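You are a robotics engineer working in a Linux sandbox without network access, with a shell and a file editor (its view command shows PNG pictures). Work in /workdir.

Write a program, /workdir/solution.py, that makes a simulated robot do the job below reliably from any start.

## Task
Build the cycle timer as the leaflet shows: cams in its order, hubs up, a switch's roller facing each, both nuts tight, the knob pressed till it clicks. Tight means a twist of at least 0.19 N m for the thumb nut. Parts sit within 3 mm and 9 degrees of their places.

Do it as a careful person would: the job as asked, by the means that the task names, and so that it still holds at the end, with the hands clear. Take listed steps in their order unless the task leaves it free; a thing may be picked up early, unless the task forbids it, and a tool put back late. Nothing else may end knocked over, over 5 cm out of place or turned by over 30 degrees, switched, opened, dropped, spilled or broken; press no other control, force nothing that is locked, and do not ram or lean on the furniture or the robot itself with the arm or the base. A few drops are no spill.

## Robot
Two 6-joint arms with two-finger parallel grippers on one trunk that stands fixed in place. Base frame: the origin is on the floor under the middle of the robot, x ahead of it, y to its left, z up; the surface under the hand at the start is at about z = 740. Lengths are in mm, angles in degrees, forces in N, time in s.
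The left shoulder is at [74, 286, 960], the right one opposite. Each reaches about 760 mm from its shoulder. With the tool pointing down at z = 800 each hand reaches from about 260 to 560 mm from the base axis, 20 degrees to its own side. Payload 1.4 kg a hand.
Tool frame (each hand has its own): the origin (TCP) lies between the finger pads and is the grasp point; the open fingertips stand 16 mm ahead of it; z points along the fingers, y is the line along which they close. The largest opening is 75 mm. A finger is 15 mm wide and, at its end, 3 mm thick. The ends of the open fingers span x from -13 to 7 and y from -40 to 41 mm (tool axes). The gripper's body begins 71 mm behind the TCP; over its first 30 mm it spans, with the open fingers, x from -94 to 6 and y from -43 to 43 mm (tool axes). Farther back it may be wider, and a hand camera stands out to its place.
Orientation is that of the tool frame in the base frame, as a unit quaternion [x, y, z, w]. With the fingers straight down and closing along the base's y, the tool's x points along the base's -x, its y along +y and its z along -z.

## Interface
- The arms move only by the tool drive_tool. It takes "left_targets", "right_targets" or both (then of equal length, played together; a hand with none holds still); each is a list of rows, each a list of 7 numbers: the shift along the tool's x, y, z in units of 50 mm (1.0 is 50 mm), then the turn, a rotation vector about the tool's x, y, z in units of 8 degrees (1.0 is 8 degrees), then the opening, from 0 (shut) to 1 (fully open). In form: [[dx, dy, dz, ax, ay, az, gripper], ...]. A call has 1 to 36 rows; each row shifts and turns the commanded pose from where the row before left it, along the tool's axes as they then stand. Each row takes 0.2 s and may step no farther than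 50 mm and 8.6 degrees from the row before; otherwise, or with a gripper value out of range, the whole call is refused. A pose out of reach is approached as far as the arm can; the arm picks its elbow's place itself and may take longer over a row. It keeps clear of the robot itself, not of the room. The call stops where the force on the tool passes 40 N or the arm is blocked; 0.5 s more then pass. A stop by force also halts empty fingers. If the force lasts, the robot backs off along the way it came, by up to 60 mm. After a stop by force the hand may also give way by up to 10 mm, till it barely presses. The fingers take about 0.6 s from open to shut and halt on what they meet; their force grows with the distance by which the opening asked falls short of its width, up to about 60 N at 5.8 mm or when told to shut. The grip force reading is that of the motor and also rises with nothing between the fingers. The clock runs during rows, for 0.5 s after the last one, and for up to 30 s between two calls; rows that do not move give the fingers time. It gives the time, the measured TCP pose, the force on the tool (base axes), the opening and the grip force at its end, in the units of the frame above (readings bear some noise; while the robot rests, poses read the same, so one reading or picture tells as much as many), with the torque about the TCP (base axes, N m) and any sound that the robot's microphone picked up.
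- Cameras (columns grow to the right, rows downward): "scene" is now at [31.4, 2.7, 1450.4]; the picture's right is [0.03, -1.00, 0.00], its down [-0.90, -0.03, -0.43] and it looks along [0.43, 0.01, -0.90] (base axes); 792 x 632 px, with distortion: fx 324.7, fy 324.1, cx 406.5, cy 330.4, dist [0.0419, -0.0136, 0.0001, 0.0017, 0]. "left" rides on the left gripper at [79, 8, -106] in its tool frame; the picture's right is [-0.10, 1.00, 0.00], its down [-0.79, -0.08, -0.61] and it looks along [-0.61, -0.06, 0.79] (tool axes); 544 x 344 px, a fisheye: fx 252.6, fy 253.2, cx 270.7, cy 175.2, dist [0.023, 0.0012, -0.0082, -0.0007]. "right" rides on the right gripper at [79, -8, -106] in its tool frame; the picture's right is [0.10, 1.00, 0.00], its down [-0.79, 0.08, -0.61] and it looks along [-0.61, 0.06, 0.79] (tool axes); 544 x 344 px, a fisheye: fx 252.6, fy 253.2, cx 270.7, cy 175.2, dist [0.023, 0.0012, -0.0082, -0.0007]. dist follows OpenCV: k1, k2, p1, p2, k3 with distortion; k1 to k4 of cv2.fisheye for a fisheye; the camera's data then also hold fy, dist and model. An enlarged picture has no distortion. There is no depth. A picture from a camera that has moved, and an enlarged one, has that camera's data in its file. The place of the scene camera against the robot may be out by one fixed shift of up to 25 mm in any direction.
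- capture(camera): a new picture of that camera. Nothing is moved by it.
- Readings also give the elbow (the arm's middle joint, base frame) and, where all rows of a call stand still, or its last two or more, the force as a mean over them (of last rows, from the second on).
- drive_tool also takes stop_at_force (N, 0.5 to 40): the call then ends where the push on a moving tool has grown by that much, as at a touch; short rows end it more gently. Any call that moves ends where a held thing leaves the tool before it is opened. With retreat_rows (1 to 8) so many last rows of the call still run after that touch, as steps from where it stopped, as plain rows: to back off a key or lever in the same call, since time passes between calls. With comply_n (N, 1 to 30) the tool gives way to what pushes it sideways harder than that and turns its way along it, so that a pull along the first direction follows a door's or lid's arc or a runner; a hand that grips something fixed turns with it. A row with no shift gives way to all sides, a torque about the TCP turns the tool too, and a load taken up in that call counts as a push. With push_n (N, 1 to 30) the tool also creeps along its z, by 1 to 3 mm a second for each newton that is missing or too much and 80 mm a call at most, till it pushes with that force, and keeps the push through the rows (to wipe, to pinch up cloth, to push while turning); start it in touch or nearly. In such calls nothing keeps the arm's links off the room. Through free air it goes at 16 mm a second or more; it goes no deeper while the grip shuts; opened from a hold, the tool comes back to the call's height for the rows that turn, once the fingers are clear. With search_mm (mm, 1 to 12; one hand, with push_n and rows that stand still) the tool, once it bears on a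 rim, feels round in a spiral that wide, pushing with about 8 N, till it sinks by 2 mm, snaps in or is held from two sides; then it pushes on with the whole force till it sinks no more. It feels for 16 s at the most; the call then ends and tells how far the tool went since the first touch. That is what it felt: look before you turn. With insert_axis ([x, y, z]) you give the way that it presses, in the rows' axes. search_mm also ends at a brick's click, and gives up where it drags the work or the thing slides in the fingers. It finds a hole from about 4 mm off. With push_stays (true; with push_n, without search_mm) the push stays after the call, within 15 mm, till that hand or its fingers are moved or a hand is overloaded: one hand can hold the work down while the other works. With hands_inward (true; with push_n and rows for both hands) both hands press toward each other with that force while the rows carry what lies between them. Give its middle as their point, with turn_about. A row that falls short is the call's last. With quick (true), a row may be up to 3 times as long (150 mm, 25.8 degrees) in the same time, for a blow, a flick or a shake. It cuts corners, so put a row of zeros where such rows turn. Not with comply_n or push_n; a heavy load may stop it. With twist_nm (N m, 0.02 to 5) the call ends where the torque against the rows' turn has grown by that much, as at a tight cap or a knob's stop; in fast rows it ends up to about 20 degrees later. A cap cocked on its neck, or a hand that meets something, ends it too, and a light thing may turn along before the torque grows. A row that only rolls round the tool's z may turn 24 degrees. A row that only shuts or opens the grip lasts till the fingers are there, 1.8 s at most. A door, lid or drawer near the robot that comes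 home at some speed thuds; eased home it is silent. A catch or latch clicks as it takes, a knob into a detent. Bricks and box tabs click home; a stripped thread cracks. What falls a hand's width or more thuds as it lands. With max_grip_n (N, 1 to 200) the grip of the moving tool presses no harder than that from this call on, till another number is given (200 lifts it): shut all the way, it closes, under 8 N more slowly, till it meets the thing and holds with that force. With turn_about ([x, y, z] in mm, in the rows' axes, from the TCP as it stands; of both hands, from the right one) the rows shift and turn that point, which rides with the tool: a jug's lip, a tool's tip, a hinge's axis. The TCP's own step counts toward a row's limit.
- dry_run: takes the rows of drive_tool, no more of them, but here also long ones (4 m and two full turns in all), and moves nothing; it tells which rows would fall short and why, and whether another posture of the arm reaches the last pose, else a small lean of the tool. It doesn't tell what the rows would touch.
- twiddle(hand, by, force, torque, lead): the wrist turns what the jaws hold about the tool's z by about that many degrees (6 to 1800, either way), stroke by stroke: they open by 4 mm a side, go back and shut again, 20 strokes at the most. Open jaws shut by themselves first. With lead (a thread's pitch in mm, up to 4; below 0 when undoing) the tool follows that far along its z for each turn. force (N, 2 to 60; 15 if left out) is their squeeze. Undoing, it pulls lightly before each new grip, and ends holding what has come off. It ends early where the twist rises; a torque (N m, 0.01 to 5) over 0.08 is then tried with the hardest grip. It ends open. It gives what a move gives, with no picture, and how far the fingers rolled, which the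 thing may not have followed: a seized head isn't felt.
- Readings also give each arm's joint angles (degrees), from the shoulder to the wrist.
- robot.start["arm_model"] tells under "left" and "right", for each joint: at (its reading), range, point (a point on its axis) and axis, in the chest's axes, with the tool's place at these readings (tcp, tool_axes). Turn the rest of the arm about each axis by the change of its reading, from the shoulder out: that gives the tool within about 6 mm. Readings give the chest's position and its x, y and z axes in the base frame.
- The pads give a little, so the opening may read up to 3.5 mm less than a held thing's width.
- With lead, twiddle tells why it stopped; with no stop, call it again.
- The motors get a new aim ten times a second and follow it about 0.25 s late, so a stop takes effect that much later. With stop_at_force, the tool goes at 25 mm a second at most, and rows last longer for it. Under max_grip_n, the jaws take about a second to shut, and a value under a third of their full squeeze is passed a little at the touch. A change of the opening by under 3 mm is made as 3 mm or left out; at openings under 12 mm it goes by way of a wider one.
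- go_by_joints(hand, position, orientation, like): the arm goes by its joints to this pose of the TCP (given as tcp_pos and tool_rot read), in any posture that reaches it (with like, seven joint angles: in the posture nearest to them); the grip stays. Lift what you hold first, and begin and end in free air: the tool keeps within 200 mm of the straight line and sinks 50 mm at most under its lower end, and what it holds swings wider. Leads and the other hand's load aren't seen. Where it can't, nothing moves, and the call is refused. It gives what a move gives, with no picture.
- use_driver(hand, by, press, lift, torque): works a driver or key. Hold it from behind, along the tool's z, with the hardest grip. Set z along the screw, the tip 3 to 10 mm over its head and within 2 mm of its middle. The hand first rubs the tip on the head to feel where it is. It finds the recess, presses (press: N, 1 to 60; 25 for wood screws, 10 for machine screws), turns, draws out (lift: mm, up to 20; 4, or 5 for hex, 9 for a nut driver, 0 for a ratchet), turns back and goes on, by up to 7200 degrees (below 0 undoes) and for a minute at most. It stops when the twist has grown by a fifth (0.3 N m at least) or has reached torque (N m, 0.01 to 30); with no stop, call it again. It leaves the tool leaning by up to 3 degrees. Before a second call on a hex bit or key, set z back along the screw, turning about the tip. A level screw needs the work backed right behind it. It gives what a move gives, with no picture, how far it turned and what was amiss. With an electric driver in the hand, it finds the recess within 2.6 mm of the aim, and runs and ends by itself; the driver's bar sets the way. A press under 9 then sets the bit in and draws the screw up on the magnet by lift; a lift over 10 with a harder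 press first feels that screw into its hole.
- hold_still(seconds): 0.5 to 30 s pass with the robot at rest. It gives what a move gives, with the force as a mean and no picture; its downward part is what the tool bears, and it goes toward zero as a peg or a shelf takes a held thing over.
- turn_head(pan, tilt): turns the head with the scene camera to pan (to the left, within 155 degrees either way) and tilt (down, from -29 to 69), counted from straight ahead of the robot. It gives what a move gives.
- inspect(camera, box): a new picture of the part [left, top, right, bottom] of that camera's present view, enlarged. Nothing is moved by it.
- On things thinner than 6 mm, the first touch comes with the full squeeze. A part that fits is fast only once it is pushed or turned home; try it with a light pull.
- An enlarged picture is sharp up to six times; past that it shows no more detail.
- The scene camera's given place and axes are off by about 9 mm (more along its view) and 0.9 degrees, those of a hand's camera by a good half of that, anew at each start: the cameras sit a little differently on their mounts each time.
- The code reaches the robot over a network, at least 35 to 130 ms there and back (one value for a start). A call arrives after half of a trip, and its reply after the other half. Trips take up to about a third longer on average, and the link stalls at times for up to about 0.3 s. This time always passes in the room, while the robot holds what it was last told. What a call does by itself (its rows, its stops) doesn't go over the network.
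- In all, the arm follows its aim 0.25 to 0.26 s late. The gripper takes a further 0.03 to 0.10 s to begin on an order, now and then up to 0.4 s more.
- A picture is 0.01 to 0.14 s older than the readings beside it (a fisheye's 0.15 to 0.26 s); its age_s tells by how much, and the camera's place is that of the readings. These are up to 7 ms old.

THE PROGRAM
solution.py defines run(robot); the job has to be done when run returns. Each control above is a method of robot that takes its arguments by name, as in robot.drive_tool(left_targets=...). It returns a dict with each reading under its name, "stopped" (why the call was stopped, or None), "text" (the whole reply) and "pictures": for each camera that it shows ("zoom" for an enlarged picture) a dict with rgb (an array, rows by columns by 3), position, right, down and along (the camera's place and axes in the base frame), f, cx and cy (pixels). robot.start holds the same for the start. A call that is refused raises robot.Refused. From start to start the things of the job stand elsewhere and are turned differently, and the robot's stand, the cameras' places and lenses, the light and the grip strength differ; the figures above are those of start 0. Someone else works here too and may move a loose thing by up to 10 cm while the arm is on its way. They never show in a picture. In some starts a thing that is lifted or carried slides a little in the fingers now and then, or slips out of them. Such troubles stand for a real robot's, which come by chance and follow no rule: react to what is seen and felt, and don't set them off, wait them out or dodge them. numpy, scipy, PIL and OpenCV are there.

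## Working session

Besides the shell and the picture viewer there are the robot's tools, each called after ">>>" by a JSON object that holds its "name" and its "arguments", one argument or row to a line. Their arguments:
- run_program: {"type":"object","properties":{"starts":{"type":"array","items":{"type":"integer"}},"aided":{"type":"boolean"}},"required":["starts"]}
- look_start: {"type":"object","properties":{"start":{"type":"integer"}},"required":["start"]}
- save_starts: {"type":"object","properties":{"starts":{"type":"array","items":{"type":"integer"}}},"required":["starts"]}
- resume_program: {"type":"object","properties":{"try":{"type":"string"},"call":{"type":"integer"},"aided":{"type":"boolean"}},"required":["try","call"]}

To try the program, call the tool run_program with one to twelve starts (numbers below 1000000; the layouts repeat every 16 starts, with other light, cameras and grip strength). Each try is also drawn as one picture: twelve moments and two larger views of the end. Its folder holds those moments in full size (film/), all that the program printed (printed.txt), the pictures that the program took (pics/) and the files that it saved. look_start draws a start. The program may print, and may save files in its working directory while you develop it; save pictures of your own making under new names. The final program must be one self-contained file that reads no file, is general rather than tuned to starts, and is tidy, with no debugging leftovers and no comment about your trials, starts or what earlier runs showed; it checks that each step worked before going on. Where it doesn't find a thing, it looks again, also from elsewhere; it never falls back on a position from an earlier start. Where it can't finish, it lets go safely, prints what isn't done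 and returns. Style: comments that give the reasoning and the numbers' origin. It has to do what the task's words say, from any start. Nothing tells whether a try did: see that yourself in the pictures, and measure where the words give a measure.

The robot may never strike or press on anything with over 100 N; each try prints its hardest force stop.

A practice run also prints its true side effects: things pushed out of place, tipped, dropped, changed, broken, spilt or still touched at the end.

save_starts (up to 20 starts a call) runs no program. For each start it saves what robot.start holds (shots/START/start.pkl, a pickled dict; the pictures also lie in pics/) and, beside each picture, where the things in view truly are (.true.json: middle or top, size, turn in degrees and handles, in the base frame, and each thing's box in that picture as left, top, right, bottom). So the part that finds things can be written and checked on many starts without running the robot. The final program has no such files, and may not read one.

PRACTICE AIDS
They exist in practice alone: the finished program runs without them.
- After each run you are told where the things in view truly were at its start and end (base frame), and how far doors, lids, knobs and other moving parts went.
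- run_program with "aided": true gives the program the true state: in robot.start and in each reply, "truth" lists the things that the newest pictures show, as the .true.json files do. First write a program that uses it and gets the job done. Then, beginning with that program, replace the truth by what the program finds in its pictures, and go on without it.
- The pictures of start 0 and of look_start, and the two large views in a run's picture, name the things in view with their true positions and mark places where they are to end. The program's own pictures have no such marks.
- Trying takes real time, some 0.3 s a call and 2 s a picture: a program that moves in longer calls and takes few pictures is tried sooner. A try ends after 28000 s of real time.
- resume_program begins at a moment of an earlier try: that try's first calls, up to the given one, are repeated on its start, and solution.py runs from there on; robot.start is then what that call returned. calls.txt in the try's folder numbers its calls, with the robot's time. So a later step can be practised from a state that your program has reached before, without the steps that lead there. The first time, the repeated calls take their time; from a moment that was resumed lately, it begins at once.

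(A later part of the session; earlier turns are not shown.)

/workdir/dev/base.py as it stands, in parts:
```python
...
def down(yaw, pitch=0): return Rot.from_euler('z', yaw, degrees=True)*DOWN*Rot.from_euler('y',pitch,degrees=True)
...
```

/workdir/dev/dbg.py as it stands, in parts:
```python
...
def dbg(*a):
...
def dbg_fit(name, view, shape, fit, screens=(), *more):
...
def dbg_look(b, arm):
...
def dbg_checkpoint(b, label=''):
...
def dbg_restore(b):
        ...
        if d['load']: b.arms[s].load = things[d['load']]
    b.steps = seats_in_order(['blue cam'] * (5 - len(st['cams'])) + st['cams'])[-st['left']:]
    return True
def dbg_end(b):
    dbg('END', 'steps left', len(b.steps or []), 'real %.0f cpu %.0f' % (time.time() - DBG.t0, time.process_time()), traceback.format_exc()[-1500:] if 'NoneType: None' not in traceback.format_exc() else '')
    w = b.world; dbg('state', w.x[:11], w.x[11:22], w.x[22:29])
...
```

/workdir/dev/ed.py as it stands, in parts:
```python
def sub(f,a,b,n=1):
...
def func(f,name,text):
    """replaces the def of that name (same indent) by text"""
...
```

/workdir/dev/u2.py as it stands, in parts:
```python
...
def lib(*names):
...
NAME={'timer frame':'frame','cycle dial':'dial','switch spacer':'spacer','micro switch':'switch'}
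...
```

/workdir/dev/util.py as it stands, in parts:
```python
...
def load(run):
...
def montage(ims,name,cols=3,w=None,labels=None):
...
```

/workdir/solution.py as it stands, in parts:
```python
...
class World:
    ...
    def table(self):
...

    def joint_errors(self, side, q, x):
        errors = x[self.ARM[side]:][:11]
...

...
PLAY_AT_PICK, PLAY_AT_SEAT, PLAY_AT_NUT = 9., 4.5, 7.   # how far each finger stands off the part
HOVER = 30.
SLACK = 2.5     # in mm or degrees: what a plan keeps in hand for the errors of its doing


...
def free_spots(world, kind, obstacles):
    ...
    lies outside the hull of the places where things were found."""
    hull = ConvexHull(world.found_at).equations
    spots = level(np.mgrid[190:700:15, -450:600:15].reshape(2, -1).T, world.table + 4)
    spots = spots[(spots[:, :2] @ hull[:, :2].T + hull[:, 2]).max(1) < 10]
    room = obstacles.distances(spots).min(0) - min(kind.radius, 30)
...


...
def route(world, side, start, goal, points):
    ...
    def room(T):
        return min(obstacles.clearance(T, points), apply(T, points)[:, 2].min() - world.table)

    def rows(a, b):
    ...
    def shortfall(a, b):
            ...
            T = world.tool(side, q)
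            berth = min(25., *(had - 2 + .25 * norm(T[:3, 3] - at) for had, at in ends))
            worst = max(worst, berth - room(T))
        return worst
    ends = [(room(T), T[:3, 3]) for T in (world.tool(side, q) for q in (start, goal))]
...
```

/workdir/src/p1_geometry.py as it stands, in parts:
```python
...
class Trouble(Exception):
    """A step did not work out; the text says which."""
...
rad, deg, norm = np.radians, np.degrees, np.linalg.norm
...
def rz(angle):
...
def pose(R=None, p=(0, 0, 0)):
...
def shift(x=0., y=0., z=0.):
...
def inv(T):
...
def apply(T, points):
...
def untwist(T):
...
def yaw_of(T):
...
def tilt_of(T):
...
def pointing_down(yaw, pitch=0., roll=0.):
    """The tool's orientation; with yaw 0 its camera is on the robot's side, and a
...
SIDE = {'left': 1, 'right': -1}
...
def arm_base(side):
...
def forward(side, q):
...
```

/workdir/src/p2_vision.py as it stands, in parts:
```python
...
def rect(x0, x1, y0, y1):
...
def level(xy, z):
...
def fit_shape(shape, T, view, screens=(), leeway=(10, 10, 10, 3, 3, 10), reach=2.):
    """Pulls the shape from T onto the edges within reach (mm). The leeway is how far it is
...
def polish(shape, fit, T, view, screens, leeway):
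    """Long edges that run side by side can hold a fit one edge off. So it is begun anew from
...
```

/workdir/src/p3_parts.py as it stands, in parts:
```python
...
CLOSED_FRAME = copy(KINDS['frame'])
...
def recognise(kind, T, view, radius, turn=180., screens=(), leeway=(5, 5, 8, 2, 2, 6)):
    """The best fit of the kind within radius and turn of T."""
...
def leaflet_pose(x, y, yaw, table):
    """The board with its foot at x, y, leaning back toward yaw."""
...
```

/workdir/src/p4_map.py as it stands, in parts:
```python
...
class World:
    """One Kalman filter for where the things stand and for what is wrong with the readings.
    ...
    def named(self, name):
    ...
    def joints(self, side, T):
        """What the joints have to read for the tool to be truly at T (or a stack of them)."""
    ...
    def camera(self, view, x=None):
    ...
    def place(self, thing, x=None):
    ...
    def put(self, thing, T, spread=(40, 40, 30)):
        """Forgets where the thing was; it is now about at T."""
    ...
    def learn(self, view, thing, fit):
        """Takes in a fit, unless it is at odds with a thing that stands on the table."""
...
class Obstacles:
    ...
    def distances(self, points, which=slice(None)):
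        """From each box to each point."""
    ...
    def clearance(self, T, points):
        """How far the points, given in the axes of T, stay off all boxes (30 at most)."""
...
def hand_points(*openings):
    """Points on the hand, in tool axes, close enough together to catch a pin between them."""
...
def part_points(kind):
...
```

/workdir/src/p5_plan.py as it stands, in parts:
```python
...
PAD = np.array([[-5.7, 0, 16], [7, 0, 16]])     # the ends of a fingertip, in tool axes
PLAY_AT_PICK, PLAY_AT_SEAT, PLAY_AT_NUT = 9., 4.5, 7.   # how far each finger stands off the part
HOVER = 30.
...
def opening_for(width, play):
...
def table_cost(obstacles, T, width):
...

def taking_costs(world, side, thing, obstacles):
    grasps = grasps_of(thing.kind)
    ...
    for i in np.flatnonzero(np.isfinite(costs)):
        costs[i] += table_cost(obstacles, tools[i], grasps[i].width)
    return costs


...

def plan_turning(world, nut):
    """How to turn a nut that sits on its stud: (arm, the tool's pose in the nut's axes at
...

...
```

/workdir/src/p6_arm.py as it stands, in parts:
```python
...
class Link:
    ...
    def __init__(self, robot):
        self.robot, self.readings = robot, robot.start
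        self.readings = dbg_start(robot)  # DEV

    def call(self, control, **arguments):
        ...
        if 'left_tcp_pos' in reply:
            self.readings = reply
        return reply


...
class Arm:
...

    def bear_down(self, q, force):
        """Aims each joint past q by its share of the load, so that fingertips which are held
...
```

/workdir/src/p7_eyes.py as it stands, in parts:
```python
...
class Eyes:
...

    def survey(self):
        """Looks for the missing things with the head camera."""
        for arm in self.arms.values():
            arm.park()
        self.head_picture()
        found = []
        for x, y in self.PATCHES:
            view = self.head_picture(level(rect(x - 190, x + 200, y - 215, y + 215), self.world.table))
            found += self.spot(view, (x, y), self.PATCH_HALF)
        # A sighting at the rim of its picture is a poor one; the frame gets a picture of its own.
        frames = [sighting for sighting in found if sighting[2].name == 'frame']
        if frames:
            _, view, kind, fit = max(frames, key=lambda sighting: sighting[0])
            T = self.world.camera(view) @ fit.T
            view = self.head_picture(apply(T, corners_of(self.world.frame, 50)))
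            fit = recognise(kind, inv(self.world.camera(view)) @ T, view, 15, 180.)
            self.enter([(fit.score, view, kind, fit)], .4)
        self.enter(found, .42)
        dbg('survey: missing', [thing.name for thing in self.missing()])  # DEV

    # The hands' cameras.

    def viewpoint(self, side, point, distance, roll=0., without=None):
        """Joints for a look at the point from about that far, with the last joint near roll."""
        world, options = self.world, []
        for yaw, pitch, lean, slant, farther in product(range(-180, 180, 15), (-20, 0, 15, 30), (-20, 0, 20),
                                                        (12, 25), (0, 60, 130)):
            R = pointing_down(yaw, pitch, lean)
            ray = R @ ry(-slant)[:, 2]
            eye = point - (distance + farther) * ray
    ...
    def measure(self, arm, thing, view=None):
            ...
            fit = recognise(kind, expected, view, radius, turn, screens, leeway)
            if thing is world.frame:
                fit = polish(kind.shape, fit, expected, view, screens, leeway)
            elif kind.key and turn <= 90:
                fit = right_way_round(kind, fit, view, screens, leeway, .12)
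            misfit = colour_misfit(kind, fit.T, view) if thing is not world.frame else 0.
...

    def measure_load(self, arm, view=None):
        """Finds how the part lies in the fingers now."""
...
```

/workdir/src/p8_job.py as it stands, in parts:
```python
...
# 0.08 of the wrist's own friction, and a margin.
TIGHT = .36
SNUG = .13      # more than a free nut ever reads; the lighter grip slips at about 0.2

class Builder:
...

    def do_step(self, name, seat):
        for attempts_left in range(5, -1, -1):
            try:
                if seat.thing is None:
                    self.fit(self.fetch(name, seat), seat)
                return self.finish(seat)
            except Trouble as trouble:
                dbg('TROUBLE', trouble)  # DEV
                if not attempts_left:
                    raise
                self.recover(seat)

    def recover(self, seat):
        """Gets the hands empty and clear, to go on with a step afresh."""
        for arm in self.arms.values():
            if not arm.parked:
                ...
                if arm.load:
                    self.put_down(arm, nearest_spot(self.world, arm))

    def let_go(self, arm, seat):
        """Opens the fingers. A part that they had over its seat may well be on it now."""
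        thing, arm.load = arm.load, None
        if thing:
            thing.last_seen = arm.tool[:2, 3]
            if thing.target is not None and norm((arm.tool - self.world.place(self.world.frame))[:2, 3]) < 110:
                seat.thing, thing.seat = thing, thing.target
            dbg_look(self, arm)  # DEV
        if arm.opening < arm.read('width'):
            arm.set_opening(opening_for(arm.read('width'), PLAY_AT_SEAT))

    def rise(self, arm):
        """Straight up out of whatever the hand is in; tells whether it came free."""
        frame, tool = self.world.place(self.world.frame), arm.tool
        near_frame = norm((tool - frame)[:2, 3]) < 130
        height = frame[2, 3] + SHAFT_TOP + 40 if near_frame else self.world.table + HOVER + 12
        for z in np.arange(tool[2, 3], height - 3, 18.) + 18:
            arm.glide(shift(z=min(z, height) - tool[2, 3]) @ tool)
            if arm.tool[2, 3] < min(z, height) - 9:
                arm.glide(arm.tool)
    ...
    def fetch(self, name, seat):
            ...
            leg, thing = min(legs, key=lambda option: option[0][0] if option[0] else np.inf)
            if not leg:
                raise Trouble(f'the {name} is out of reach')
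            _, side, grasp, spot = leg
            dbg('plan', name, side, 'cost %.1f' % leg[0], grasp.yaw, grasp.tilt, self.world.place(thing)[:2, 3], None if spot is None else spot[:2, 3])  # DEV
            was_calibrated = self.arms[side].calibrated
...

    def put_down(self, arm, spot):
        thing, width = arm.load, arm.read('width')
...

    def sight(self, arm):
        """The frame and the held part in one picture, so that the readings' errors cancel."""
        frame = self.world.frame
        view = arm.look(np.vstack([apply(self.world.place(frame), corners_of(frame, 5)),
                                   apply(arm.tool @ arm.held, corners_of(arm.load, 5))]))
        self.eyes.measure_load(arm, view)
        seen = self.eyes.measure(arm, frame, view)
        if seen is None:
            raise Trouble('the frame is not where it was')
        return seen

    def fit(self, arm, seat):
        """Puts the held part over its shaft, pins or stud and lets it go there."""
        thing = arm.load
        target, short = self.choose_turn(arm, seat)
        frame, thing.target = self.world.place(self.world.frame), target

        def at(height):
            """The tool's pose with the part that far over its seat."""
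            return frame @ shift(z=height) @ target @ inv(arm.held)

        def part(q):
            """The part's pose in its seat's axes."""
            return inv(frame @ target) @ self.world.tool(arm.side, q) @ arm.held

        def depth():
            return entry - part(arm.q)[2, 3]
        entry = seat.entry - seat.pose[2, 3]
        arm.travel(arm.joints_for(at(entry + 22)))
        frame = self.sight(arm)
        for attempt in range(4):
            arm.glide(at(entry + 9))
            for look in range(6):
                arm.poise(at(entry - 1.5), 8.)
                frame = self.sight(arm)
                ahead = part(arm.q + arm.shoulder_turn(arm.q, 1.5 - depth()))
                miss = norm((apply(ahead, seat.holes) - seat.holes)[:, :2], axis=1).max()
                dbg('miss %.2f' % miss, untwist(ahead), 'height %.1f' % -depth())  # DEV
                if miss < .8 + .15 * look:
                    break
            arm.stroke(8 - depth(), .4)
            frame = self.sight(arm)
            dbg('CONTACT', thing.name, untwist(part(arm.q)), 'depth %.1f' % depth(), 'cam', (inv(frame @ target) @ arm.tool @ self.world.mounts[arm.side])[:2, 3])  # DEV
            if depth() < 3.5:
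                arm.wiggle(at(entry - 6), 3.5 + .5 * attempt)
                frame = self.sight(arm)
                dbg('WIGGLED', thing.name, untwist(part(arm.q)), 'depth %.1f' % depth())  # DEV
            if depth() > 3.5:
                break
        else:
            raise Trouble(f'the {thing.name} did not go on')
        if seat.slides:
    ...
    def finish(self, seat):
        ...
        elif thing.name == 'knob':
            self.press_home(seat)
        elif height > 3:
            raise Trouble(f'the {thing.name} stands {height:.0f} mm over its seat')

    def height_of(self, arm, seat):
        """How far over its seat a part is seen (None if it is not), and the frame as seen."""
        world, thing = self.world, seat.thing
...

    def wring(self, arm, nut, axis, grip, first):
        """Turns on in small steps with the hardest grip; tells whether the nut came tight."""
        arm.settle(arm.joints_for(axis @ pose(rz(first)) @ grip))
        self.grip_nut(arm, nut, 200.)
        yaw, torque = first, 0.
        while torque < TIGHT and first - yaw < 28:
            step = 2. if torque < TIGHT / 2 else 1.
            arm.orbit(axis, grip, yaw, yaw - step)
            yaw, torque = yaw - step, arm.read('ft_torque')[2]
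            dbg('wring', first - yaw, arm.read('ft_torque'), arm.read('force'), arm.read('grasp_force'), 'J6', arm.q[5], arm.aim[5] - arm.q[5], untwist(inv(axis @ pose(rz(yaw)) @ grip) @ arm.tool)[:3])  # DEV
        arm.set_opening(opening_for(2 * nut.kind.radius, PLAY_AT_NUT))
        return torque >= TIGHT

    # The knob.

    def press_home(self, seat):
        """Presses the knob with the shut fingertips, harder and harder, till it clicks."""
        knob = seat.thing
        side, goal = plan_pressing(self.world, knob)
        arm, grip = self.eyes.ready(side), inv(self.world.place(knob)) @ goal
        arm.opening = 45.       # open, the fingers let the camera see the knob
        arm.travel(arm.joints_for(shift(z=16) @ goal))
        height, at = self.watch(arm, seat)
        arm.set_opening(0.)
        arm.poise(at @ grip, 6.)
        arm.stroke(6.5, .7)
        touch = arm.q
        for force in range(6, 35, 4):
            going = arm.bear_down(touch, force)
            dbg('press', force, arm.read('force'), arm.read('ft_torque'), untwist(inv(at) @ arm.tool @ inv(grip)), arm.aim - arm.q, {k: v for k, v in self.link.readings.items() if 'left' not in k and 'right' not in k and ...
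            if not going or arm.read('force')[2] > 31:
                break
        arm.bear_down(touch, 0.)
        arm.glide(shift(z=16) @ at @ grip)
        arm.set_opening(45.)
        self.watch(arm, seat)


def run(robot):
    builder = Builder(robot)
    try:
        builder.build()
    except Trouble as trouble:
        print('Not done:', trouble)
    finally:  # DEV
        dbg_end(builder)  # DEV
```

```bash
cd /workdir/dev && python3 - <<'E'
from ed import *
# ---- eyes
sub(7,'''            if thing is world.frame:
                fit = polish(kind.shape, fit, expected, view, screens, leeway)
            elif kind.key and turn <= 90:
''','''            if thing is world.frame or .25 < fit.score < .7:
                fit = polish(kind.shape, fit, expected, view, screens, leeway)
            if kind.key and turn <= 90:
''')
func(7,'measure_load','''
    def measure_load(self, arm, just_taken=False):
        """Finds how the part lies in the fingers now."""
        kind, mount = arm.load.kind, self.world.mounts[arm.side]
        if arm.has_lost_load():
            raise Trouble(f'the {kind.name} slipped out of the fingers')
        view = arm.look(apply(arm.tool @ arm.held, corners_of(arm.load, 10)))
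        expected, screens, leeway = inv(mount) @ arm.held, self.screens(view, arm.load), (3, 3, 2, 3, 3, 4)
        fit = fit_shape(kind.shape, expected, view, screens, leeway, 1.5)
        # A disc turns only by rolling between the fingers; its hole tells more than the clutter
        # behind it only if there is reason to ask.
        rolled = kind.disc and (just_taken or norm((fit.T - expected)[:3, 3]) > 1.2)
        if rolled or fit.score < .7:
            fit = max(fit, recognise(kind, expected, view, 8., 16., screens, leeway), key=lambda f: f.score)
        if fit.score < .7:
            fit = polish(kind.shape, fit, expected, view, screens, leeway)
        dbg_fit('load ' + kind.name, view, kind.shape, fit, screens, untwist(inv(expected) @ fit.T))  # DEV
        if fit.score < kind.least_score:
            raise Trouble(f'the {kind.name} is not seen in the fingers')
        arm.held = mount @ fit.T
''')
func(7,'survey','''
    def survey(self):
        """Looks for the missing things with the head camera."""
        for arm in self.arms.values():
            arm.park()
        self.head_picture()
        found = []
        for x, y in self.PATCHES:
            view = self.head_picture(level(rect(x - 190, x + 200, y - 215, y + 215), self.world.table))
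            found += self.spot(view, (x, y), self.PATCH_HALF)
        # A sighting at the rim of its picture is a poor one; the frame gets a picture of its own.
        frames = [sighting for sighting in found if sighting[2].name == 'frame']
        if frames:
            _, view, _, fit = max(frames, key=lambda sighting: sighting[0])
            self.find_frame(self.world.camera(view) @ fit.T, 15.)
        self.enter(found, .42)
        dbg('survey: missing', [thing.name for thing in self.missing()])  # DEV

    def find_frame(self, T, radius):
        """Maps the frame, which stands within radius of T, with the head camera."""
        world, frame = self.world, self.world.frame
        view = self.head_picture(apply(T, corners_of(frame, 35 + radius)))
        fit = recognise(frame.kind, inv(world.camera(view)) @ T, view, radius, 180.)
        dbg_fit('find frame', view, frame.kind.shape, fit)  # DEV
        if fit.score > frame.kind.least_score:
            world.put(frame, world.camera(view) @ fit.T)
            frame.turn_is_sure = world.learn(view, frame, fit)
            world.found_at.append(world.place(frame)[:2, 3])
''')
# ---- arm
sub(6,'''        self.robot, self.readings = robot, robot.start
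''','''        self.robot, self.readings = robot, robot.start
        self.sounds = ''
''')
sub(6,'''            self.readings = reply
''','''            self.readings = reply
        self.sounds += str(reply.get('heard') or '')
''')
func(6,'bear_down','''
    def loaded(self, q, force):
        """The aim past q at which fingertips that are held up there press straight down: each
        joint takes its share. Merely aiming lower would also push them sideways."""
        heights = [apply(forward(self.side, q + d), PAD[1])[2] for d in np.vstack([np.zeros(6), .01 * np.eye(6)])]
        torques = force * deg(heights[0] - np.array(heights[1:])) / .01 / 1000
        return self.lead(q, torques) + torques / self.STIFFNESS

    def bear_down(self, q, force):
        aim = self.loaded(q, force)
        return self.drive([(self.aim + aim) / 2, aim, aim], may_stop=True)

    def drag(self, way, force):
        """Moves the fingertips level by way while they press down."""
        shares = np.linspace(0, 1, int(norm(way) / 6) + 2)
        path = self.joints_for(np.array([shift(*share * way) @ self.tool for share in shares]))
        aims = np.array([self.loaded(q, force) for q in path]) + self.LAG * np.tanh(np.gradient(path, axis=0) / .25)
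        return self.drive([aims[0], *aims, aims[-1]], may_stop=True)
''')
# ---- plan
sub(5,'''def taking_costs(world, side, thing, obstacles):''','''def blind_cost(obstacles, T, target):
    """For a tool pose from which the robot's platform or the leaflet may hide the target."""
    sight = np.linspace(apply(T, EYE), target, 12)
    return tight_cost(obstacles.distances(sight, slice(2)).min(), 4.)


def taking_costs(world, side, thing, obstacles):''')
sub(5,'''        costs[i] += table_cost(obstacles, tools[i], grasps[i].width)
''','''        costs[i] += table_cost(obstacles, tools[i], grasps[i].width)
        costs[i] += blind_cost(obstacles, shift(z=HOVER) @ tools[i], tools[i][:3, 3])
''')
sub(5,'''PLAY_AT_PICK, PLAY_AT_SEAT''','''EYE = (79, 0, -106)                             # the camera, likewise
PLAY_AT_PICK, PLAY_AT_SEAT''')
sub(5,'''def plan_turning(world, nut):''','''def plan_dragging(world, thing):
    """For a part that no hand can take where it lies. A hand that only has to touch it can
    lean much farther. Gives (arm, the tool's pose in the part's axes with the lowest corner
    of the shut fingertips on its middle, the way to a better place)."""
    kind, obstacles, here = thing.kind, world.obstacles(without=thing), world.place(thing)
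    corners = np.vstack([PAD + (0, y, 0) for y in (-2, 2)])
    leans = list(product((10, -10, 20, -20, 30, -28, 36, 41), (0, 15, -15, 30, -30)))
    touches, leaning = [], []
    for yaw, lean in product(range(0, 360, 15), leans):
        R = pointing_down(yaw, *lean)
        tips = corners @ R.T
        touches.append(pose(R, (0, 0, kind.height) - tips[tips[:, 2] < tips[:, 2].min() + .1].mean(0)))
        leaning.append(.002 * (lean[0] ** 2 + 2 * lean[1] ** 2))
    tools, hand = here @ np.array(touches), hand_points(0, 45)
    xy, crowding = free_spots(world, kind, obstacles)
    lengths = norm(xy - here[:2, 3], axis=1)
    stretch = np.min([norm(xy - arm_base(side)[:2], axis=1) for side in SIDE], axis=0)
    costs = crowding + .03 * lengths + .1 * (np.maximum(stretch - 470, 0) + np.maximum(280 - xy[:, 0], 0))
    room = min(6., obstacles.clearance(here, part_points(kind)) - 1)
    for k in (k for k in np.argsort(costs) if 25 < lengths[k] < 220):
        way = xy[k] - here[:2, 3]
        steps = [shift(*share * way) for share in np.linspace(0, 1, int(lengths[k] / 12) + 2)]
        if any(obstacles.clearance(step @ here, part_points(kind)) < room for step in steps):
            continue
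        options = []
        for side in SIDE:
            reaches = np.max([reach_cost(world, side, step @ tools, 16., 1.) for step in steps], axis=0)
            options += [(cost, side, i) for i, cost in enumerate(reaches + leaning) if np.isfinite(cost)]
        for _, side, i in sorted(options):
            if (apply(tools[i], hand[hand[:, 2] < -20])[:, 2].min() > world.table + 10
                    and np.isfinite(blind_cost(obstacles, shift(z=16) @ tools[i], tools[i][:3, 3]))
                    and obstacles.clearance(shift(z=16) @ tools[i], hand) > 3
                    and all(obstacles.clearance(step @ tools[i], hand_points(0)) > 3 for step in steps)):
                return side, touches[i], way
    raise Trouble(f'the {kind.name} is out of reach')


def plan_turning(world, nut):''')
# ---- job
sub(8,'''            if not leg:
                raise Trouble(f'the {name} is out of reach')
''','''            if not leg:
                self.drag(thing)
                continue
''')
sub(8,'''    def put_down(self, arm, spot):''','''    def drag(self, thing):
        """Slides a part to a better place under the shut fingertips."""
        side, touch, way = plan_dragging(self.world, thing)
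        planned = self.world.place(thing)
        dbg('drag', thing.name, side, planned[:2, 3], way, 'tilt %.0f' % (180 - tilt_of(touch)))  # DEV
        arm = self.eyes.ready(side)
        arm.opening = 45.       # open, the fingers let the camera see the part
        arm.travel(arm.joints_for(shift(z=16) @ planned @ touch))
        seen = self.eyes.measure(arm, thing)
        if seen is None:
            thing.mapped, thing.last_seen = False, planned[:2, 3]
        elif norm((seen - planned)[:2, 3]) < 10:
            arm.set_opening(0.)
            arm.poise(pose(planned[:3, :3], seen[:3, 3]) @ touch, 6.)
            arm.stroke(9., .7)
            arm.drag(way, 5.)
            dbg('dragged', arm.tool[:3, 3], arm.read('force'))  # DEV
            dbg_look(self, arm)  # DEV
            thing.mapped, thing.last_seen = False, planned[:2, 3] + .7 * way
            arm.glide(shift(z=25) @ arm.tool)

    def put_down(self, arm, spot):''')
func(8,'sight','''
    def sight(self, arm):
        """Looks at the held part and the frame from one pose, so that the readings' errors
        cancel; gives the frame's pose."""
        self.eyes.measure_load(arm)
        seen = self.eyes.measure(arm, self.world.frame)
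        if seen is None:
            self.world.frame.last_seen = self.world.place(self.world.frame)
            raise Trouble('the frame is not where it was')
        return seen
''')
func(8,'fit','''
    def fit(self, arm, seat):
        """Puts the held part over its shaft, pins or stud and lets it go there."""
        thing = arm.load
        target, short = self.choose_turn(arm, seat)
        frame, thing.target = self.world.place(self.world.frame), target

        def at(height, aside=(0., 0.)):
            """The tool's pose with the part that far over its seat."""
            return frame @ shift(*aside, height) @ target @ inv(arm.held)

        def part(q):
            """The part's pose in the frame's axes."""
            return inv(frame) @ self.world.tool(arm.side, q) @ arm.held

        def depth():
            return seat.entry - part(arm.q)[2, 3]
        entry = seat.entry - seat.pose[2, 3]
        arm.travel(arm.joints_for(at(entry + 22)))
        frame = self.sight(arm)
        # What error a sighting has lies mostly along the line of sight, so that is tried first.
        for offset in ((0, 0), (0, 0), (-1.6, 0), (1.6, 0), (0, 1.4), (0, -1.4)):
            aside = (rz(yaw_of(inv(frame) @ arm.tool)) @ (*offset, 0))[:2]
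            arm.glide(at(entry + 9, aside))
            for look in range(6):
                arm.poise(at(entry - 1.5, aside), 8.)
                frame = self.sight(arm)
                ahead = part(arm.q + arm.shoulder_turn(arm.q, 1.5 - depth()))
                miss = norm((apply(ahead, seat.holes) - apply(target, seat.holes))[:, :2] - aside, axis=1).max()
                dbg('miss %.2f' % miss, untwist(inv(target) @ ahead), 'height %.1f' % -depth())  # DEV
                if miss < .8 + .15 * look:
                    break
            arm.stroke(8 - depth(), .4)
            frame = self.sight(arm)
            dbg('CONTACT', thing.name, untwist(inv(target) @ part(arm.q)), 'depth %.1f' % depth(), 'cam', (inv(frame @ target) @ arm.tool @ self.world.mounts[arm.side])[:2, 3], offset)  # DEV
            if depth() < 3.5:
                arm.wiggle(at(entry - 6, aside), 4.)
                frame = self.sight(arm)
                dbg('WIGGLED', thing.name, untwist(inv(target) @ part(arm.q)), 'depth %.1f' % depth())  # DEV
            if depth() > 3.5:
                break
        else:
            raise Trouble(f'the {thing.name} did not go on')
        if seat.slides:
            arm.glide(at(short - 2), step=8., may_stop=True, stop_at_force=20)
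            dbg('slid', untwist(inv(target) @ part(arm.q)), 'short', short, arm.read('force'))  # DEV
            if entry - depth() > short + 8:
                raise Trouble(f'the {thing.name} stuck on its way down')
        arm.load, seat.thing, thing.seat = None, thing, target
        arm.set_opening(opening_for(arm.read('width'), PLAY_AT_SEAT))
        arm.glide(at(entry + 22))
''')
sub(8,'''            raise Trouble(f'the {thing.name} stands {height:.0f} mm over its seat')
''','''            raise Trouble(f'the {thing.name} stands {height:.0f} mm over its seat')
        elif thing.name == 'top plate':
            self.world.frame.kind = CLOSED_FRAME
''')
func(8,'wring','''
    def wring(self, arm, nut, axis, grip, first):
        """Turns on in small steps with the hardest grip; tells whether the nut came tight."""
        arm.settle(arm.joints_for(axis @ pose(rz(first)) @ grip))
        self.grip_nut(arm, nut, 200.)
        yaw, torques, most = first, [0.], 0.
        while most < FIRM and first - yaw < 32:
            step = 2. if most < .7 * FIRM else 1.3
            arm.orbit(axis, grip, yaw, yaw - step)
            yaw -= step
            torques.append(arm.read('ft_torque')[2])
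            most = max(most, np.mean(torques[-2:]))     # one reading is off by some 0.03
            dbg('wring', first - yaw, arm.read('ft_torque'), arm.read('force'), arm.read('grasp_force'), 'J6', arm.q[5], arm.aim[5] - arm.q[5], untwist(inv(axis @ pose(rz(yaw)) @ grip) @ arm.tool)[:3])  # DEV
        arm.set_opening(opening_for(2 * nut.kind.radius, PLAY_AT_NUT))
        return most >= TIGHT
''')
sub(8,'''TIGHT = .36
''','''TIGHT = .34
FIRM = .4       # what is aimed at; much above it the hardest grip slips
''')
func(8,'press_home','''
    def press_home(self, seat):
        """Presses the knob with the shut fingertips, harder and harder, till it clicks."""
        knob = seat.thing
        side, goal = plan_pressing(self.world, knob)
        arm, grip = self.eyes.ready(side), inv(self.world.place(knob)) @ goal
        arm.opening = 45.       # open, the fingers let the camera see the knob
        arm.travel(arm.joints_for(shift(z=16) @ goal))
        _, at = self.watch(arm, seat)
        arm.set_opening(0.)
        arm.poise(at @ grip, 6.)
        arm.stroke(6.5, .7)
        touch = arm.q
        for force in range(6, 35, 4):       # push fits take up to 25 N; the robot stops at 40
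            last = self.has_clicked()       # one step more makes sure that it is right down
            going = arm.bear_down(touch, force)
            dbg('press', force, arm.read('force'), untwist(inv(at) @ arm.tool @ inv(grip)))  # DEV
            if last or not going or arm.read('force')[2] > 31:
                break
        arm.bear_down(touch, 0.)
        arm.glide(shift(z=16) @ at @ grip)
        arm.set_opening(45.)
        self.watch(arm, seat)
        if not self.has_clicked():
            raise Trouble('the knob did not click')

    def has_clicked(self):
        return 'snap' in self.link.sounds or 'click' in self.link.sounds
''')
func(8,'do_step','''
    def do_step(self, name, seat):
        self.link.sounds = ''
        for attempts_left in range(7, -1, -1):
            try:
                if attempts_left < 7:
                    self.recover(seat)
                if seat.thing is None:
                    self.fit(self.fetch(name, seat), seat)
                return self.finish(seat)
            except Trouble as trouble:
                dbg('TROUBLE', trouble)  # DEV
                if not attempts_left:
                    raise
''')
sub(8,'''                    self.put_down(arm, nearest_spot(self.world, arm))
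''','''                    self.put_down(arm, nearest_spot(self.world, arm))
        frame = self.world.frame
        if frame.last_seen is not None:
            self.stand_back()
            self.eyes.find_frame(frame.last_seen, 110.)
            frame.last_seen = None

    def stand_back(self):
        for arm in self.arms.values():
            arm.park()

    def leave_off(self):
        """Ends with the hands empty and clear, as far as that can be done."""
        for _ in range(3):
            try:
                if self.steps:
                    self.recover(self.steps[0][1])
                return self.stand_back()
            except Trouble as trouble:
                print('While clearing the hands:', trouble)
''')
func(8,'run','''
def run(robot):
    builder = Builder(robot)
    try:
        builder.build()
        print('The cycle timer is built.')
    except Trouble as trouble:
        left = ', '.join(name for name, _ in builder.steps) if builder.steps else 'all of it'
        print(f'Stopped, because {trouble}. Not done: {left}.')
    finally:
        dbg('LEAVING', traceback.format_exc()[-1500:])  # DEV
        builder.leave_off()
        dbg_end(builder)  # DEV
''')
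sub(8,'''        for arm in self.arms.values():
            arm.park()
        cams =''','''        self.stand_back()
        cams =''')
E
cat t20.py
```

```text
from u2 import *
G=lib('p1','p2','p3','p4','p5'); globals().update(G)
LAY=pickle.load(open('layouts.pkl','rb'))
LEAF={0:(590,105,28),1:(659,111,8),2:(677,-47,-26),3:(647,136,4),4:(725,120,2),5:(693,120,1),6:(587,147,1),7:(616,153,-2),8:(624,172,-3),9:(632,81,-4),10:(660,235,11),11:(514,426,46),12:(700,100,0),13:(593,81,10),14:(545,241,31),15:(655,83,4)}
for n in map(int,sys.argv[1:]):
    t0=time.time(); w=World(); w.found_at=[]
    for t in LAY[n]:
        th=next(x for x in w.named(NAME.get(t['name'],t['name'])) if not x.mapped); W=pose(rz(t['yaw']),[*t['centre'][:2],740])
        w.put(th,W@shift(3) if th.name=='switch' else W); w.found_at.append(t['centre'][:2])
        if th.name=='top plate': w.sticks=[W@shift(36),W@shift(-36)]
    w.put(w.leaflet,leaflet_pose(*LEAF[n],740)); s=''
    for name,seat in seats_in_order([c+' cam' for c in CAM_LOBES]):
        c=[x for x in w.named(name) if x.mapped and x.seat is None]
        if not c:
            if name!='thumb nut': continue
            th=w.named(name)[1]; w.put(th,shift(300,150))
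        else: th=min(c,key=lambda x:norm(w.place(x)[:2,3]-[300,150]))
        s+=' '+name[:2]+':'
        for leg in range(4):
            p=plan(w,th,seat)
            if p is None: s+='NONE'; break
            s+=p[1][0]+('%d/%d'%p[2].tilt if p[2].tilt!=(0,0) else '')
            if p[3] is None:
                s+='(%d)'%p[0] if p[0]>12 else ''; break
            w.put(th,p[3]); s+='>'
        th.seat=seat.pose; th.mapped=False
    print(n,'%.0fs'%(time.time()-t0),s)
```

```bash
cd /workdir/dev && python3 - <<'E'
from ed import *
sub('t20.py',"if p is None: s+='NONE'; break","""if p is None:
                t1=time.time()
                try: side,touch,way=plan_dragging(w,th)
                except Trouble: s+='NONE%s'%w.place(th)[:2,3].round(); break
                s+='DRAG%s%s+%s t%.0f %.0fs '%(side[0],w.place(th)[:2,3].round(),way.round(),180-tilt_of(touch),time.time()-t1); w.put(th,shift(*way)@w.place(th)); continue""")
sub('t20.py',"s+=p[1][0]+('%d/%d'%p[2].tilt if p[2].tilt!=(0,0) else '')","s+=p[1][0]+('%d/%d'%p[2].tilt if abs(p[2].tilt[0])>20 or abs(p[2].tilt[1])>5 else '')")
sub('t20.py',"p[0]>12","p[0]>20")
E
nproc; (for g in "0 1 2 3" "4 5 6 7" "8 9 10 11" "12 13 14 15"; do OMP_NUM_THREADS=1 python3 t20.py $g & done; wait) | sort -n
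```

```text
2
0 42s  sp:r ra:l sw:r bl:r sw:r gr:l sw:r ye:l sw:r re:l>r sw:DRAGr[ 648. -403.]+[-128.   13.] t25 0s r wh:l to:r-10/14>l th:r30/0 th:r di:l>r
1 28s  sp:l ra:l sw:l>l bl:l sw:l gr:l>l sw:l ye:l sw:r>l re:l sw:r>l wh:l to:r0/-14>l th:l30/0 th:l di:l
2 39s  sp:l ra:l sw:l bl:l30/0>l sw:l gr:l38/0>l sw:r>l ye:l30/0 sw:r>l re:l38/-9>l sw:r>l wh:l to:r>l th:l th:l di:NONE[763. 210.]
3 19s  sp:l ra:l sw:l bl:l sw:l gr:l sw:r>l ye:l sw:r>l re:l sw:r>l wh:l to:l0/14>l th:l th:l di:l
4 24s  sp:l ra:l sw:l bl:l sw:l gr:l30/0 sw:l ye:l30/0>l sw:r>l re:l sw:r>l wh:l38/-5>l to:r-10/-14>l th:l th:l di:l
5 28s  sp:l ra:l sw:l bl:l sw:l gr:l sw:l ye:l sw:r>l re:l sw:r>l wh:l30/0>l to:r>l th:l th:l di:l
6 31s  sp:r ra:l sw:l bl:l sw:l gr:l sw:l ye:l sw:l re:l sw:r>l wh:l to:l th:l th:l di:l
7 33s  sp:r>l ra:l sw:l bl:l sw:r>l gr:l sw:l>l ye:l sw:r>l re:l sw:DRAGr[ 625. -100.]+[-30. -35.] t25 0s r30/0>l wh:l to:r>l th:l th:l di:l
8 32s  sp:r ra:l sw:l>l bl:l sw:l gr:l sw:l ye:l sw:r>l re:l sw:r>l wh:l to:r>l th:l th:l di:l
9 30s  sp:r>l ra:l sw:l bl:l sw:l gr:l sw:l ye:l sw:r>l re:l sw:r>l wh:l to:r>l th:l th:l di:l
10 26s  sp:r>l ra:l sw:l bl:l sw:l gr:l sw:r>l ye:l sw:l>l re:l sw:r>l wh:l to:r0/14>l th:l th:l di:l
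11 35s  sp:l ra:l>l sw:l bl:l sw:l gr:l sw:l>l ye:l sw:DRAGl[637.  11.]+[-162.   79.] t31 0s l>l re:l sw:r>l wh:l to:l30/0 th:l th:l di:l>l
12 25s  sp:r38/0>l ra:l sw:l bl:l sw:r>l gr:l sw:r>l ye:l sw:r>l re:l30/0>l sw:r>l wh:l to:r>l th:l th:l di:l
13 35s  sp:r>l ra:l>l sw:l>l bl:l sw:l>l gr:l sw:l ye:l sw:r>l re:l sw:r>l wh:l to:r>l th:l-28/0 th:l di:l
14 47s  sp:r ra:l sw:r>l bl:l>l sw:l gr:l sw:DRAGr[ 643. -104.]+[-183. -106.] t36 0s r>l ye:l-28/0>l sw:r>l re:l sw:r>l wh:l to:r>l th:l th:l di:l
15 18s  sp:l ra:l sw:l bl:l sw:l gr:l sw:l ye:l sw:l re:l sw:r>l wh:l to:r>l th:l th:l di:l
```

```bash
cd /workdir/dev && cat > t39.py <<'E'
from u2 import *
G=lib('p1','p2','p3','p4','p5'); globals().update(G)
LAY=pickle.load(open('layouts.pkl','rb')); w=World()
for t in LAY[2]:
    th=next(x for x in w.named(NAME.get(t['name'],t['name'])) if not x.mapped); W=pose(rz(t['yaw']),[*t['centre'][:2],740]); w.put(th,W); w.found_at.append(t['centre'][:2])
    if th.name=='top plate': w.sticks=[W@shift(36),W@shift(-36)]
for t in w.things: t.mapped=t.name in('frame','dial')
w.put(w.leaflet,leaflet_pose(677,-47,-26,740)); th=w.named('dial')[0]; ob=w.obstacles(without=th); here=w.place(th); hand=hand_points(0,45)
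corners = np.vstack([PAD + (0, y, 0) for y in (-2, 2)])
for yaw in (-20,-7,10):
  for pitch in (36,41,44):
    for back in (0,12):
        R=pointing_down(yaw,pitch); tips=corners@R.T; T=pose(R,here[:3,3]+(-back,0,8)-tips[tips[:,2]<tips[:,2].min()+.1].mean(0))
        print(yaw,pitch,back,w.joints('left',T).round(),reach_cost(w,'left',T,16.,1.).round(1),(apply(T,hand[hand[:,2]<-20])[:,2].min()-740).round(),round(ob.clearance(T,hand)))
E
python3 t39.py; ls ../shots | tr '\n' ' '; ls ../shots/2/pics
```

```text
-20 36 0 [-6. nan nan nan -8. 11.] inf 38.0 30
-20 36 12 [-6. nan nan nan -8. 11.] inf 38.0 30
-20 41 0 [-6. nan nan nan -9. 11.] inf 26.0 30
-20 41 12 [-6. nan nan nan -9. 11.] inf 26.0 30
-20 44 0 [ -5.  nan  nan  nan -10.  11.] inf 18.0 30
-20 44 12 [ -6.  nan  nan  nan -10.  10.] inf 18.0 30
-7 36 0 [-7. nan nan nan  0. -0.] inf 38.0 30
-7 36 12 [-7. nan nan nan  0. -0.] inf 38.0 30
-7 41 0 [-7. nan nan nan  0. -0.] inf 26.0 30
-7 41 12 [-7. nan nan nan  0. -0.] inf 26.0 30
-7 44 0 [-7. nan nan nan  0. -0.] inf 18.0 30
-7 44 12 [-7. nan nan nan  0. -0.] inf 18.0 29
10 36 0 [ -9.  nan  nan  nan  11. -16.] inf 38.0 30
10 36 12 [ -9.  nan  nan  nan  11. -16.] inf 38.0 30
10 41 0 [ -9.  nan  nan  nan  13. -15.] inf 26.0 30
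10 41 12 [-10.  nan  nan  nan  13. -15.] inf 26.0 30
10 44 0 [-10.  nan  nan  nan  14. -14.] inf 18.0 30
10 44 12 [-10.  nan  nan  nan  14. -15.] inf 18.0 29
0 1 10 11 12 13 14 15 2 3 4 5 6 7 8 9 000_left.json
000_left.png
000_left.true.json
000_right.json
000_right.png
000_right.true.json
000_scene.json
000_scene.png
000_scene.true.json
```

View /workdir/shots/2/pics/000_scene.png

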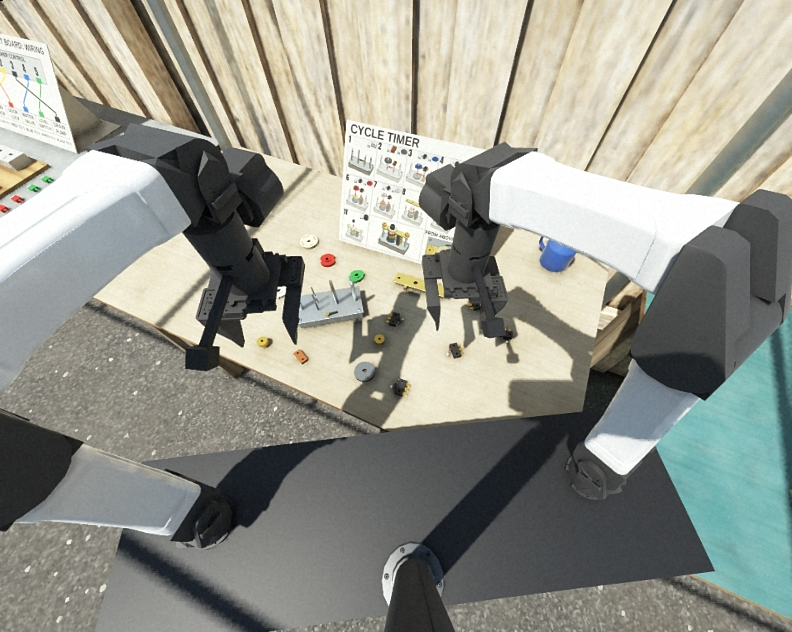

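```bash
cd /workdir/dev && python3 - <<'E'
import json,glob,pickle,numpy as np
LAY=pickle.load(open('layouts.pkl','rb'))
for n in range(16):
    names={t['name'] for t in LAY[n]}; P=np.array([t['centre'][:2] for t in LAY[n]]); seen={}
    for f in glob.glob(f'/workdir/shots/{n}/pics/*.true.json'):
        d=json.load(open(f)); d=d if isinstance(d,list) else d.get('things',d)
        for t in d:
            if not any(k in t['name'] for k in('cam','switch','nut','dial','plate','frame','ratchet')): seen[t['name']]=t
    print(n,[(k,t.get('centre'),t.get('size'),int(np.linalg.norm(P-t['centre'][:2],axis=1).min())) for k,t in seen.items()])
from util import montage,cv2
montage([cv2.imread(f'/workdir/shots/{n}/pics/000_scene.png')[130:480,130:680,::-1] for n in range(16)],'a',4,480,[str(n) for n in range(16)])
E
```

```text
0 []
1 []
2 []
3 []
4 []
5 []
6 []
7 []
8 []
9 []
10 []
11 []
12 []
13 []
14 []
15 []
```

View /workdir/pics/a.png

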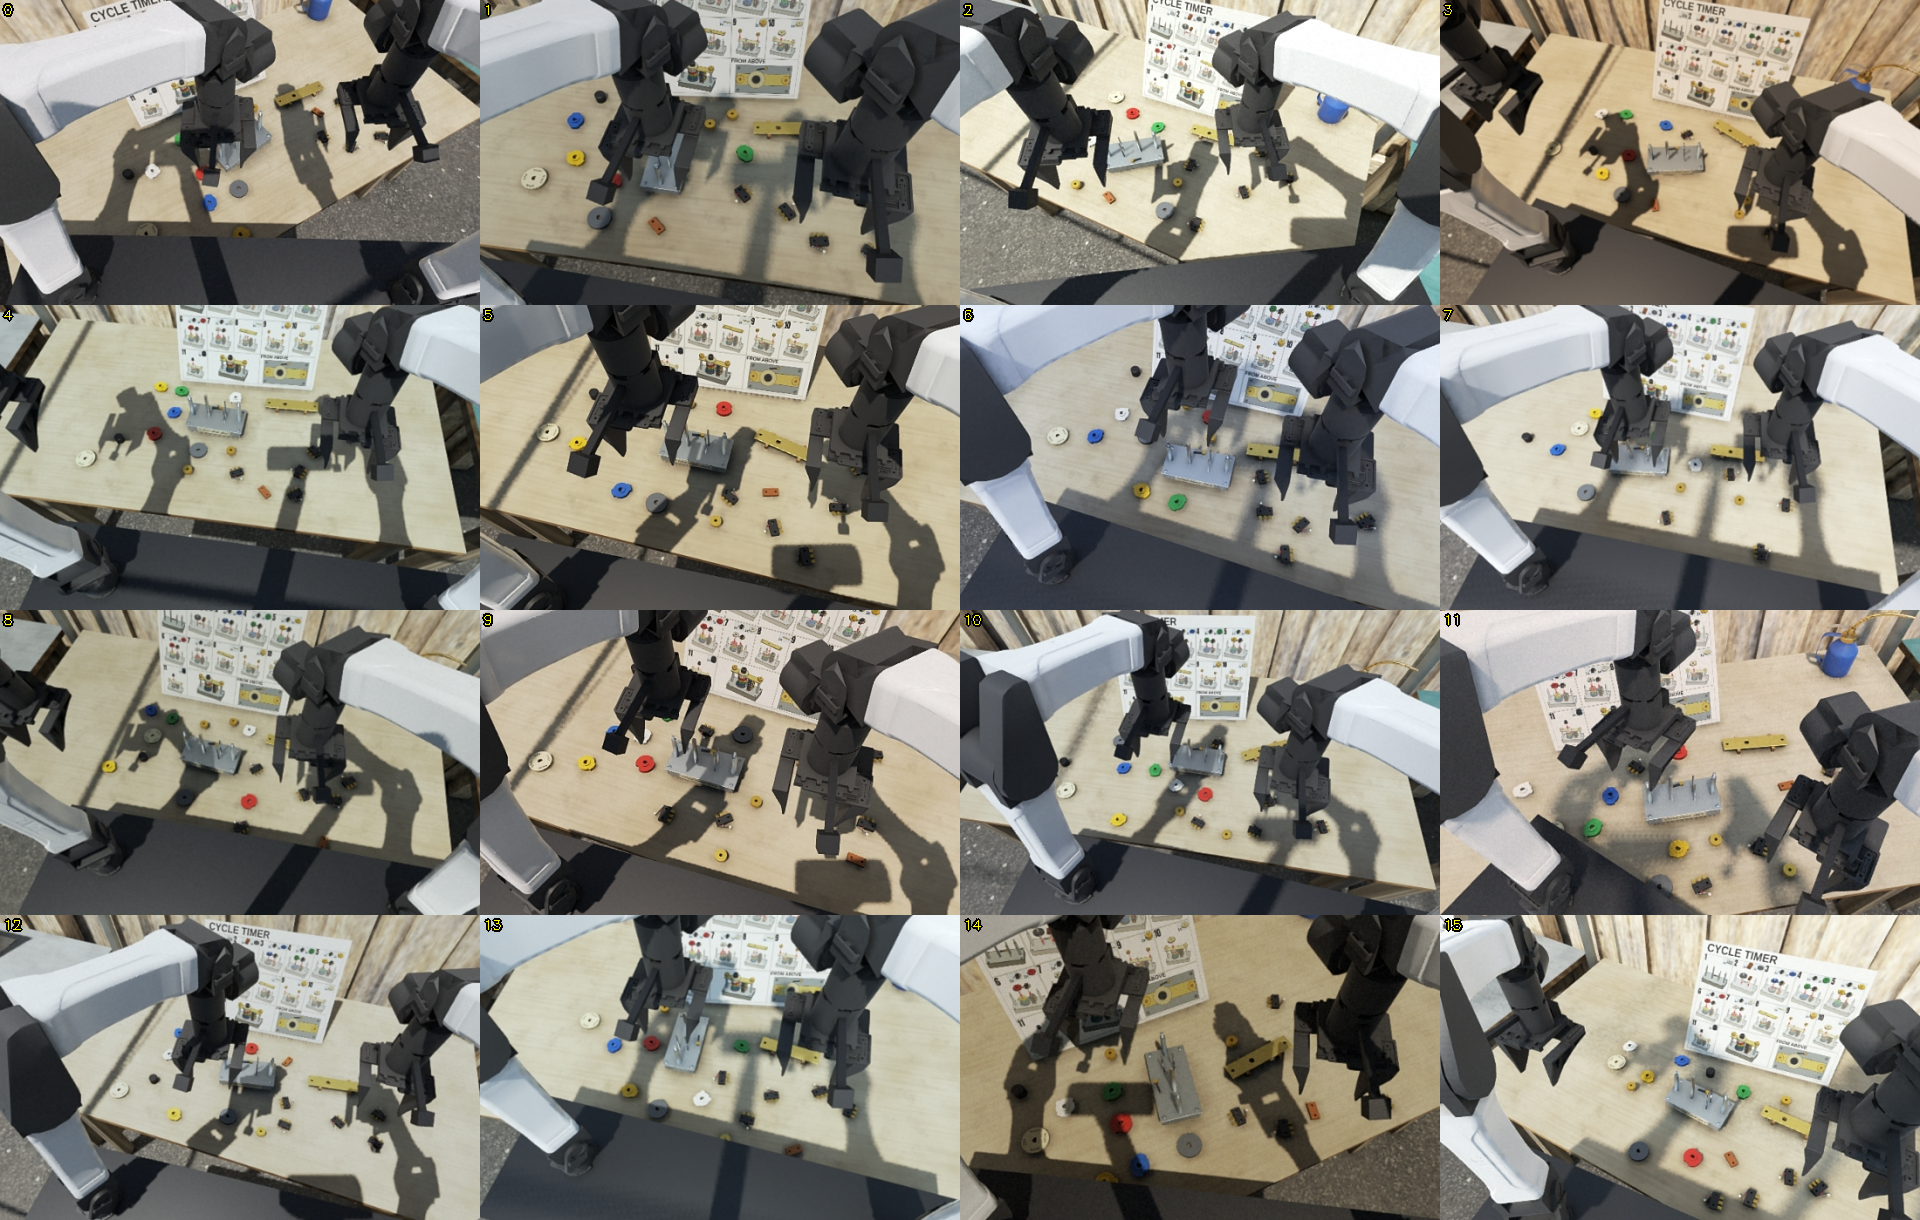

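```bash
cd /workdir/dev && python3 - <<'E'
from ed import *
sub(4,'''    def joint_errors(self''','''    def beyond(self, xy):
        """How far places lie outside the hull of those at which things were found."""
        hull = ConvexHull(self.found_at).equations
        return (xy @ hull[:, :2].T + hull[:, 2]).max(-1)

    def joint_errors(self''')
sub(5,'''    hull = ConvexHull(world.found_at).equations
''','')
sub(5,'''spots[(spots[:, :2] @ hull[:, :2].T + hull[:, 2]).max(1) < 10]''','''spots[world.beyond(spots[:, :2]) < 10]''')
sub(7,'''            world.found_at.append(world.place(frame)[:2, 3])
''','''            world.found_at += list(apply(world.place(frame), level(frame.kind.outline, 0))[:, :2])
''')
sub(6,'''        return min(obstacles.clearance(T, points), apply(T, points)[:, 2].min() - world.table)
''','''        """To what is mapped, and to whatever may stand on the rest of the table."""
        return np.array([min(obstacles.clearance(T, points), apply(T, points)[:, 2].min() - world.table),
                         max(T[2, 3] - world.table - 140, 75 - world.beyond(T[:2, 3]))])
''')
sub(6,'''            berth = min(25., *(had - 2 + .25 * norm(T[:3, 3] - at) for had, at in ends))
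            worst = max(worst, berth - room(T))
''','''            berth = np.minimum(*(had - 2 + .25 * norm(T[:3, 3] - at) for had, at in ends))
            worst = max(worst, *(np.minimum(berth, 25) - room(T)))
''')
sub(5,"(0, 15, -15, 30, -30)))","(0, 15, -15, 30, -30, 42, -42, 50, -50)))")
sub(5,"""    tools, hand = here @ np.array(touches), hand_points(0, 45)
""","""    tools = here @ np.array(touches)
""")
sub(5,"reach_cost(world, side, step @ tools, 16., 1.)","reach_cost(world, side, step @ tools, HOVER, 1.)")
sub(5,'''            if (apply(tools[i], hand[hand[:, 2] < -20])[:, 2].min() > world.table + 10
                    and np.isfinite(blind_cost(obstacles, shift(z=16) @ tools[i], tools[i][:3, 3]))
                    and obstacles.clearance(shift(z=16) @ tools[i], hand) > 3
                    and all(obstacles.clearance(step @ tools[i], hand_points(0)) > 3 for step in steps)):
''','''            above, shut = shift(z=HOVER) @ tools[i], hand_points(0)
            if (apply(tools[i], shut[shut[:, 2] < -20])[:, 2].min() > world.table + 12
                    and np.isfinite(blind_cost(obstacles, above, tools[i][:3, 3]))
                    and obstacles.clearance(above, hand_points(0, AJAR)) > 3
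                    and all(obstacles.clearance(step @ tools[i], shut) > 3 for step in steps)):
''')
sub(5,'''HOVER = 30.
''','''HOVER = 30.
AJAR = 45       # the opening that lets the camera see what the shut fingertips are to touch
''')
sub(8,'''        arm.opening = 45.       # open, the fingers let the camera see the part
        arm.travel(arm.joints_for(shift(z=16) @ planned @ touch))''','''        arm.opening = AJAR
        arm.travel(arm.joints_for(shift(z=HOVER) @ planned @ touch))''')
sub(8,'''arm.opening = 45.       # open, the fingers let the camera see the knob''','arm.opening = AJAR')
sub(8,'arm.set_opening(45.)','arm.set_opening(AJAR)')
sub(8,'''            arm.poise(pose(planned[:3, :3], seen[:3, 3]) @ touch, 6.)
''','''            goal = pose(planned[:3, :3], seen[:3, 3]) @ touch
            arm.glide(shift(z=10) @ goal)
            arm.poise(goal, 6.)
''')
sub('dbg.py',"    b.steps = seats_in_order","    if w.named('top plate')[0].seat is not None: w.frame.kind = CLOSED_FRAME\n    b.steps = seats_in_order")
sub('dbg.py',"traceback.format_exc()[-1500:] if 'NoneType: None' not in traceback.format_exc() else ''","''")
E
(for g in 2 14; do OMP_NUM_THREADS=1 python3 t20.py $g & done; wait) | sort -n; cd ..; python3 build.py; python3 -m pyflakes solution.py 2>/dev/null | head
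```

```text
2 17s  sp:l ra:l sw:l bl:l30/0>l sw:l gr:l38/0>l sw:r>l ye:l30/0 sw:r>l re:l38/-9>l sw:r>l wh:l to:r>l th:l th:l di:DRAGl[763. 210.]+[-198.   90.] t53 0s l
14 26s  sp:r ra:l sw:r>l bl:l>l sw:l gr:l sw:DRAGr[ 643. -104.]+[-183. -106.] t36 0s r>l ye:l-28/0>l sw:r>l re:l sw:r>l wh:l to:r>l th:l th:l di:l
2449 lines
```

```bash
cd /workdir && cat > dev/x4.py <<'E'
def build(self):
    self.prepare(); dbg_checkpoint(self)
    for name, seat in dict(self.steps[::-1]).items():
        for thing in self.world.named(name):
            for k in range(4):
                if not thing.mapped: self.eyes.find(thing); dbg('found at', self.world.place(thing)[:2, 3])
                if name not in ('switch', 'dial') or plan(self.world, thing, seat): break
                self.drag(thing)
    self.steps = []
Builder.build = build
E
python3 build.py extra=x4.py
```

```text
2459 lines
```

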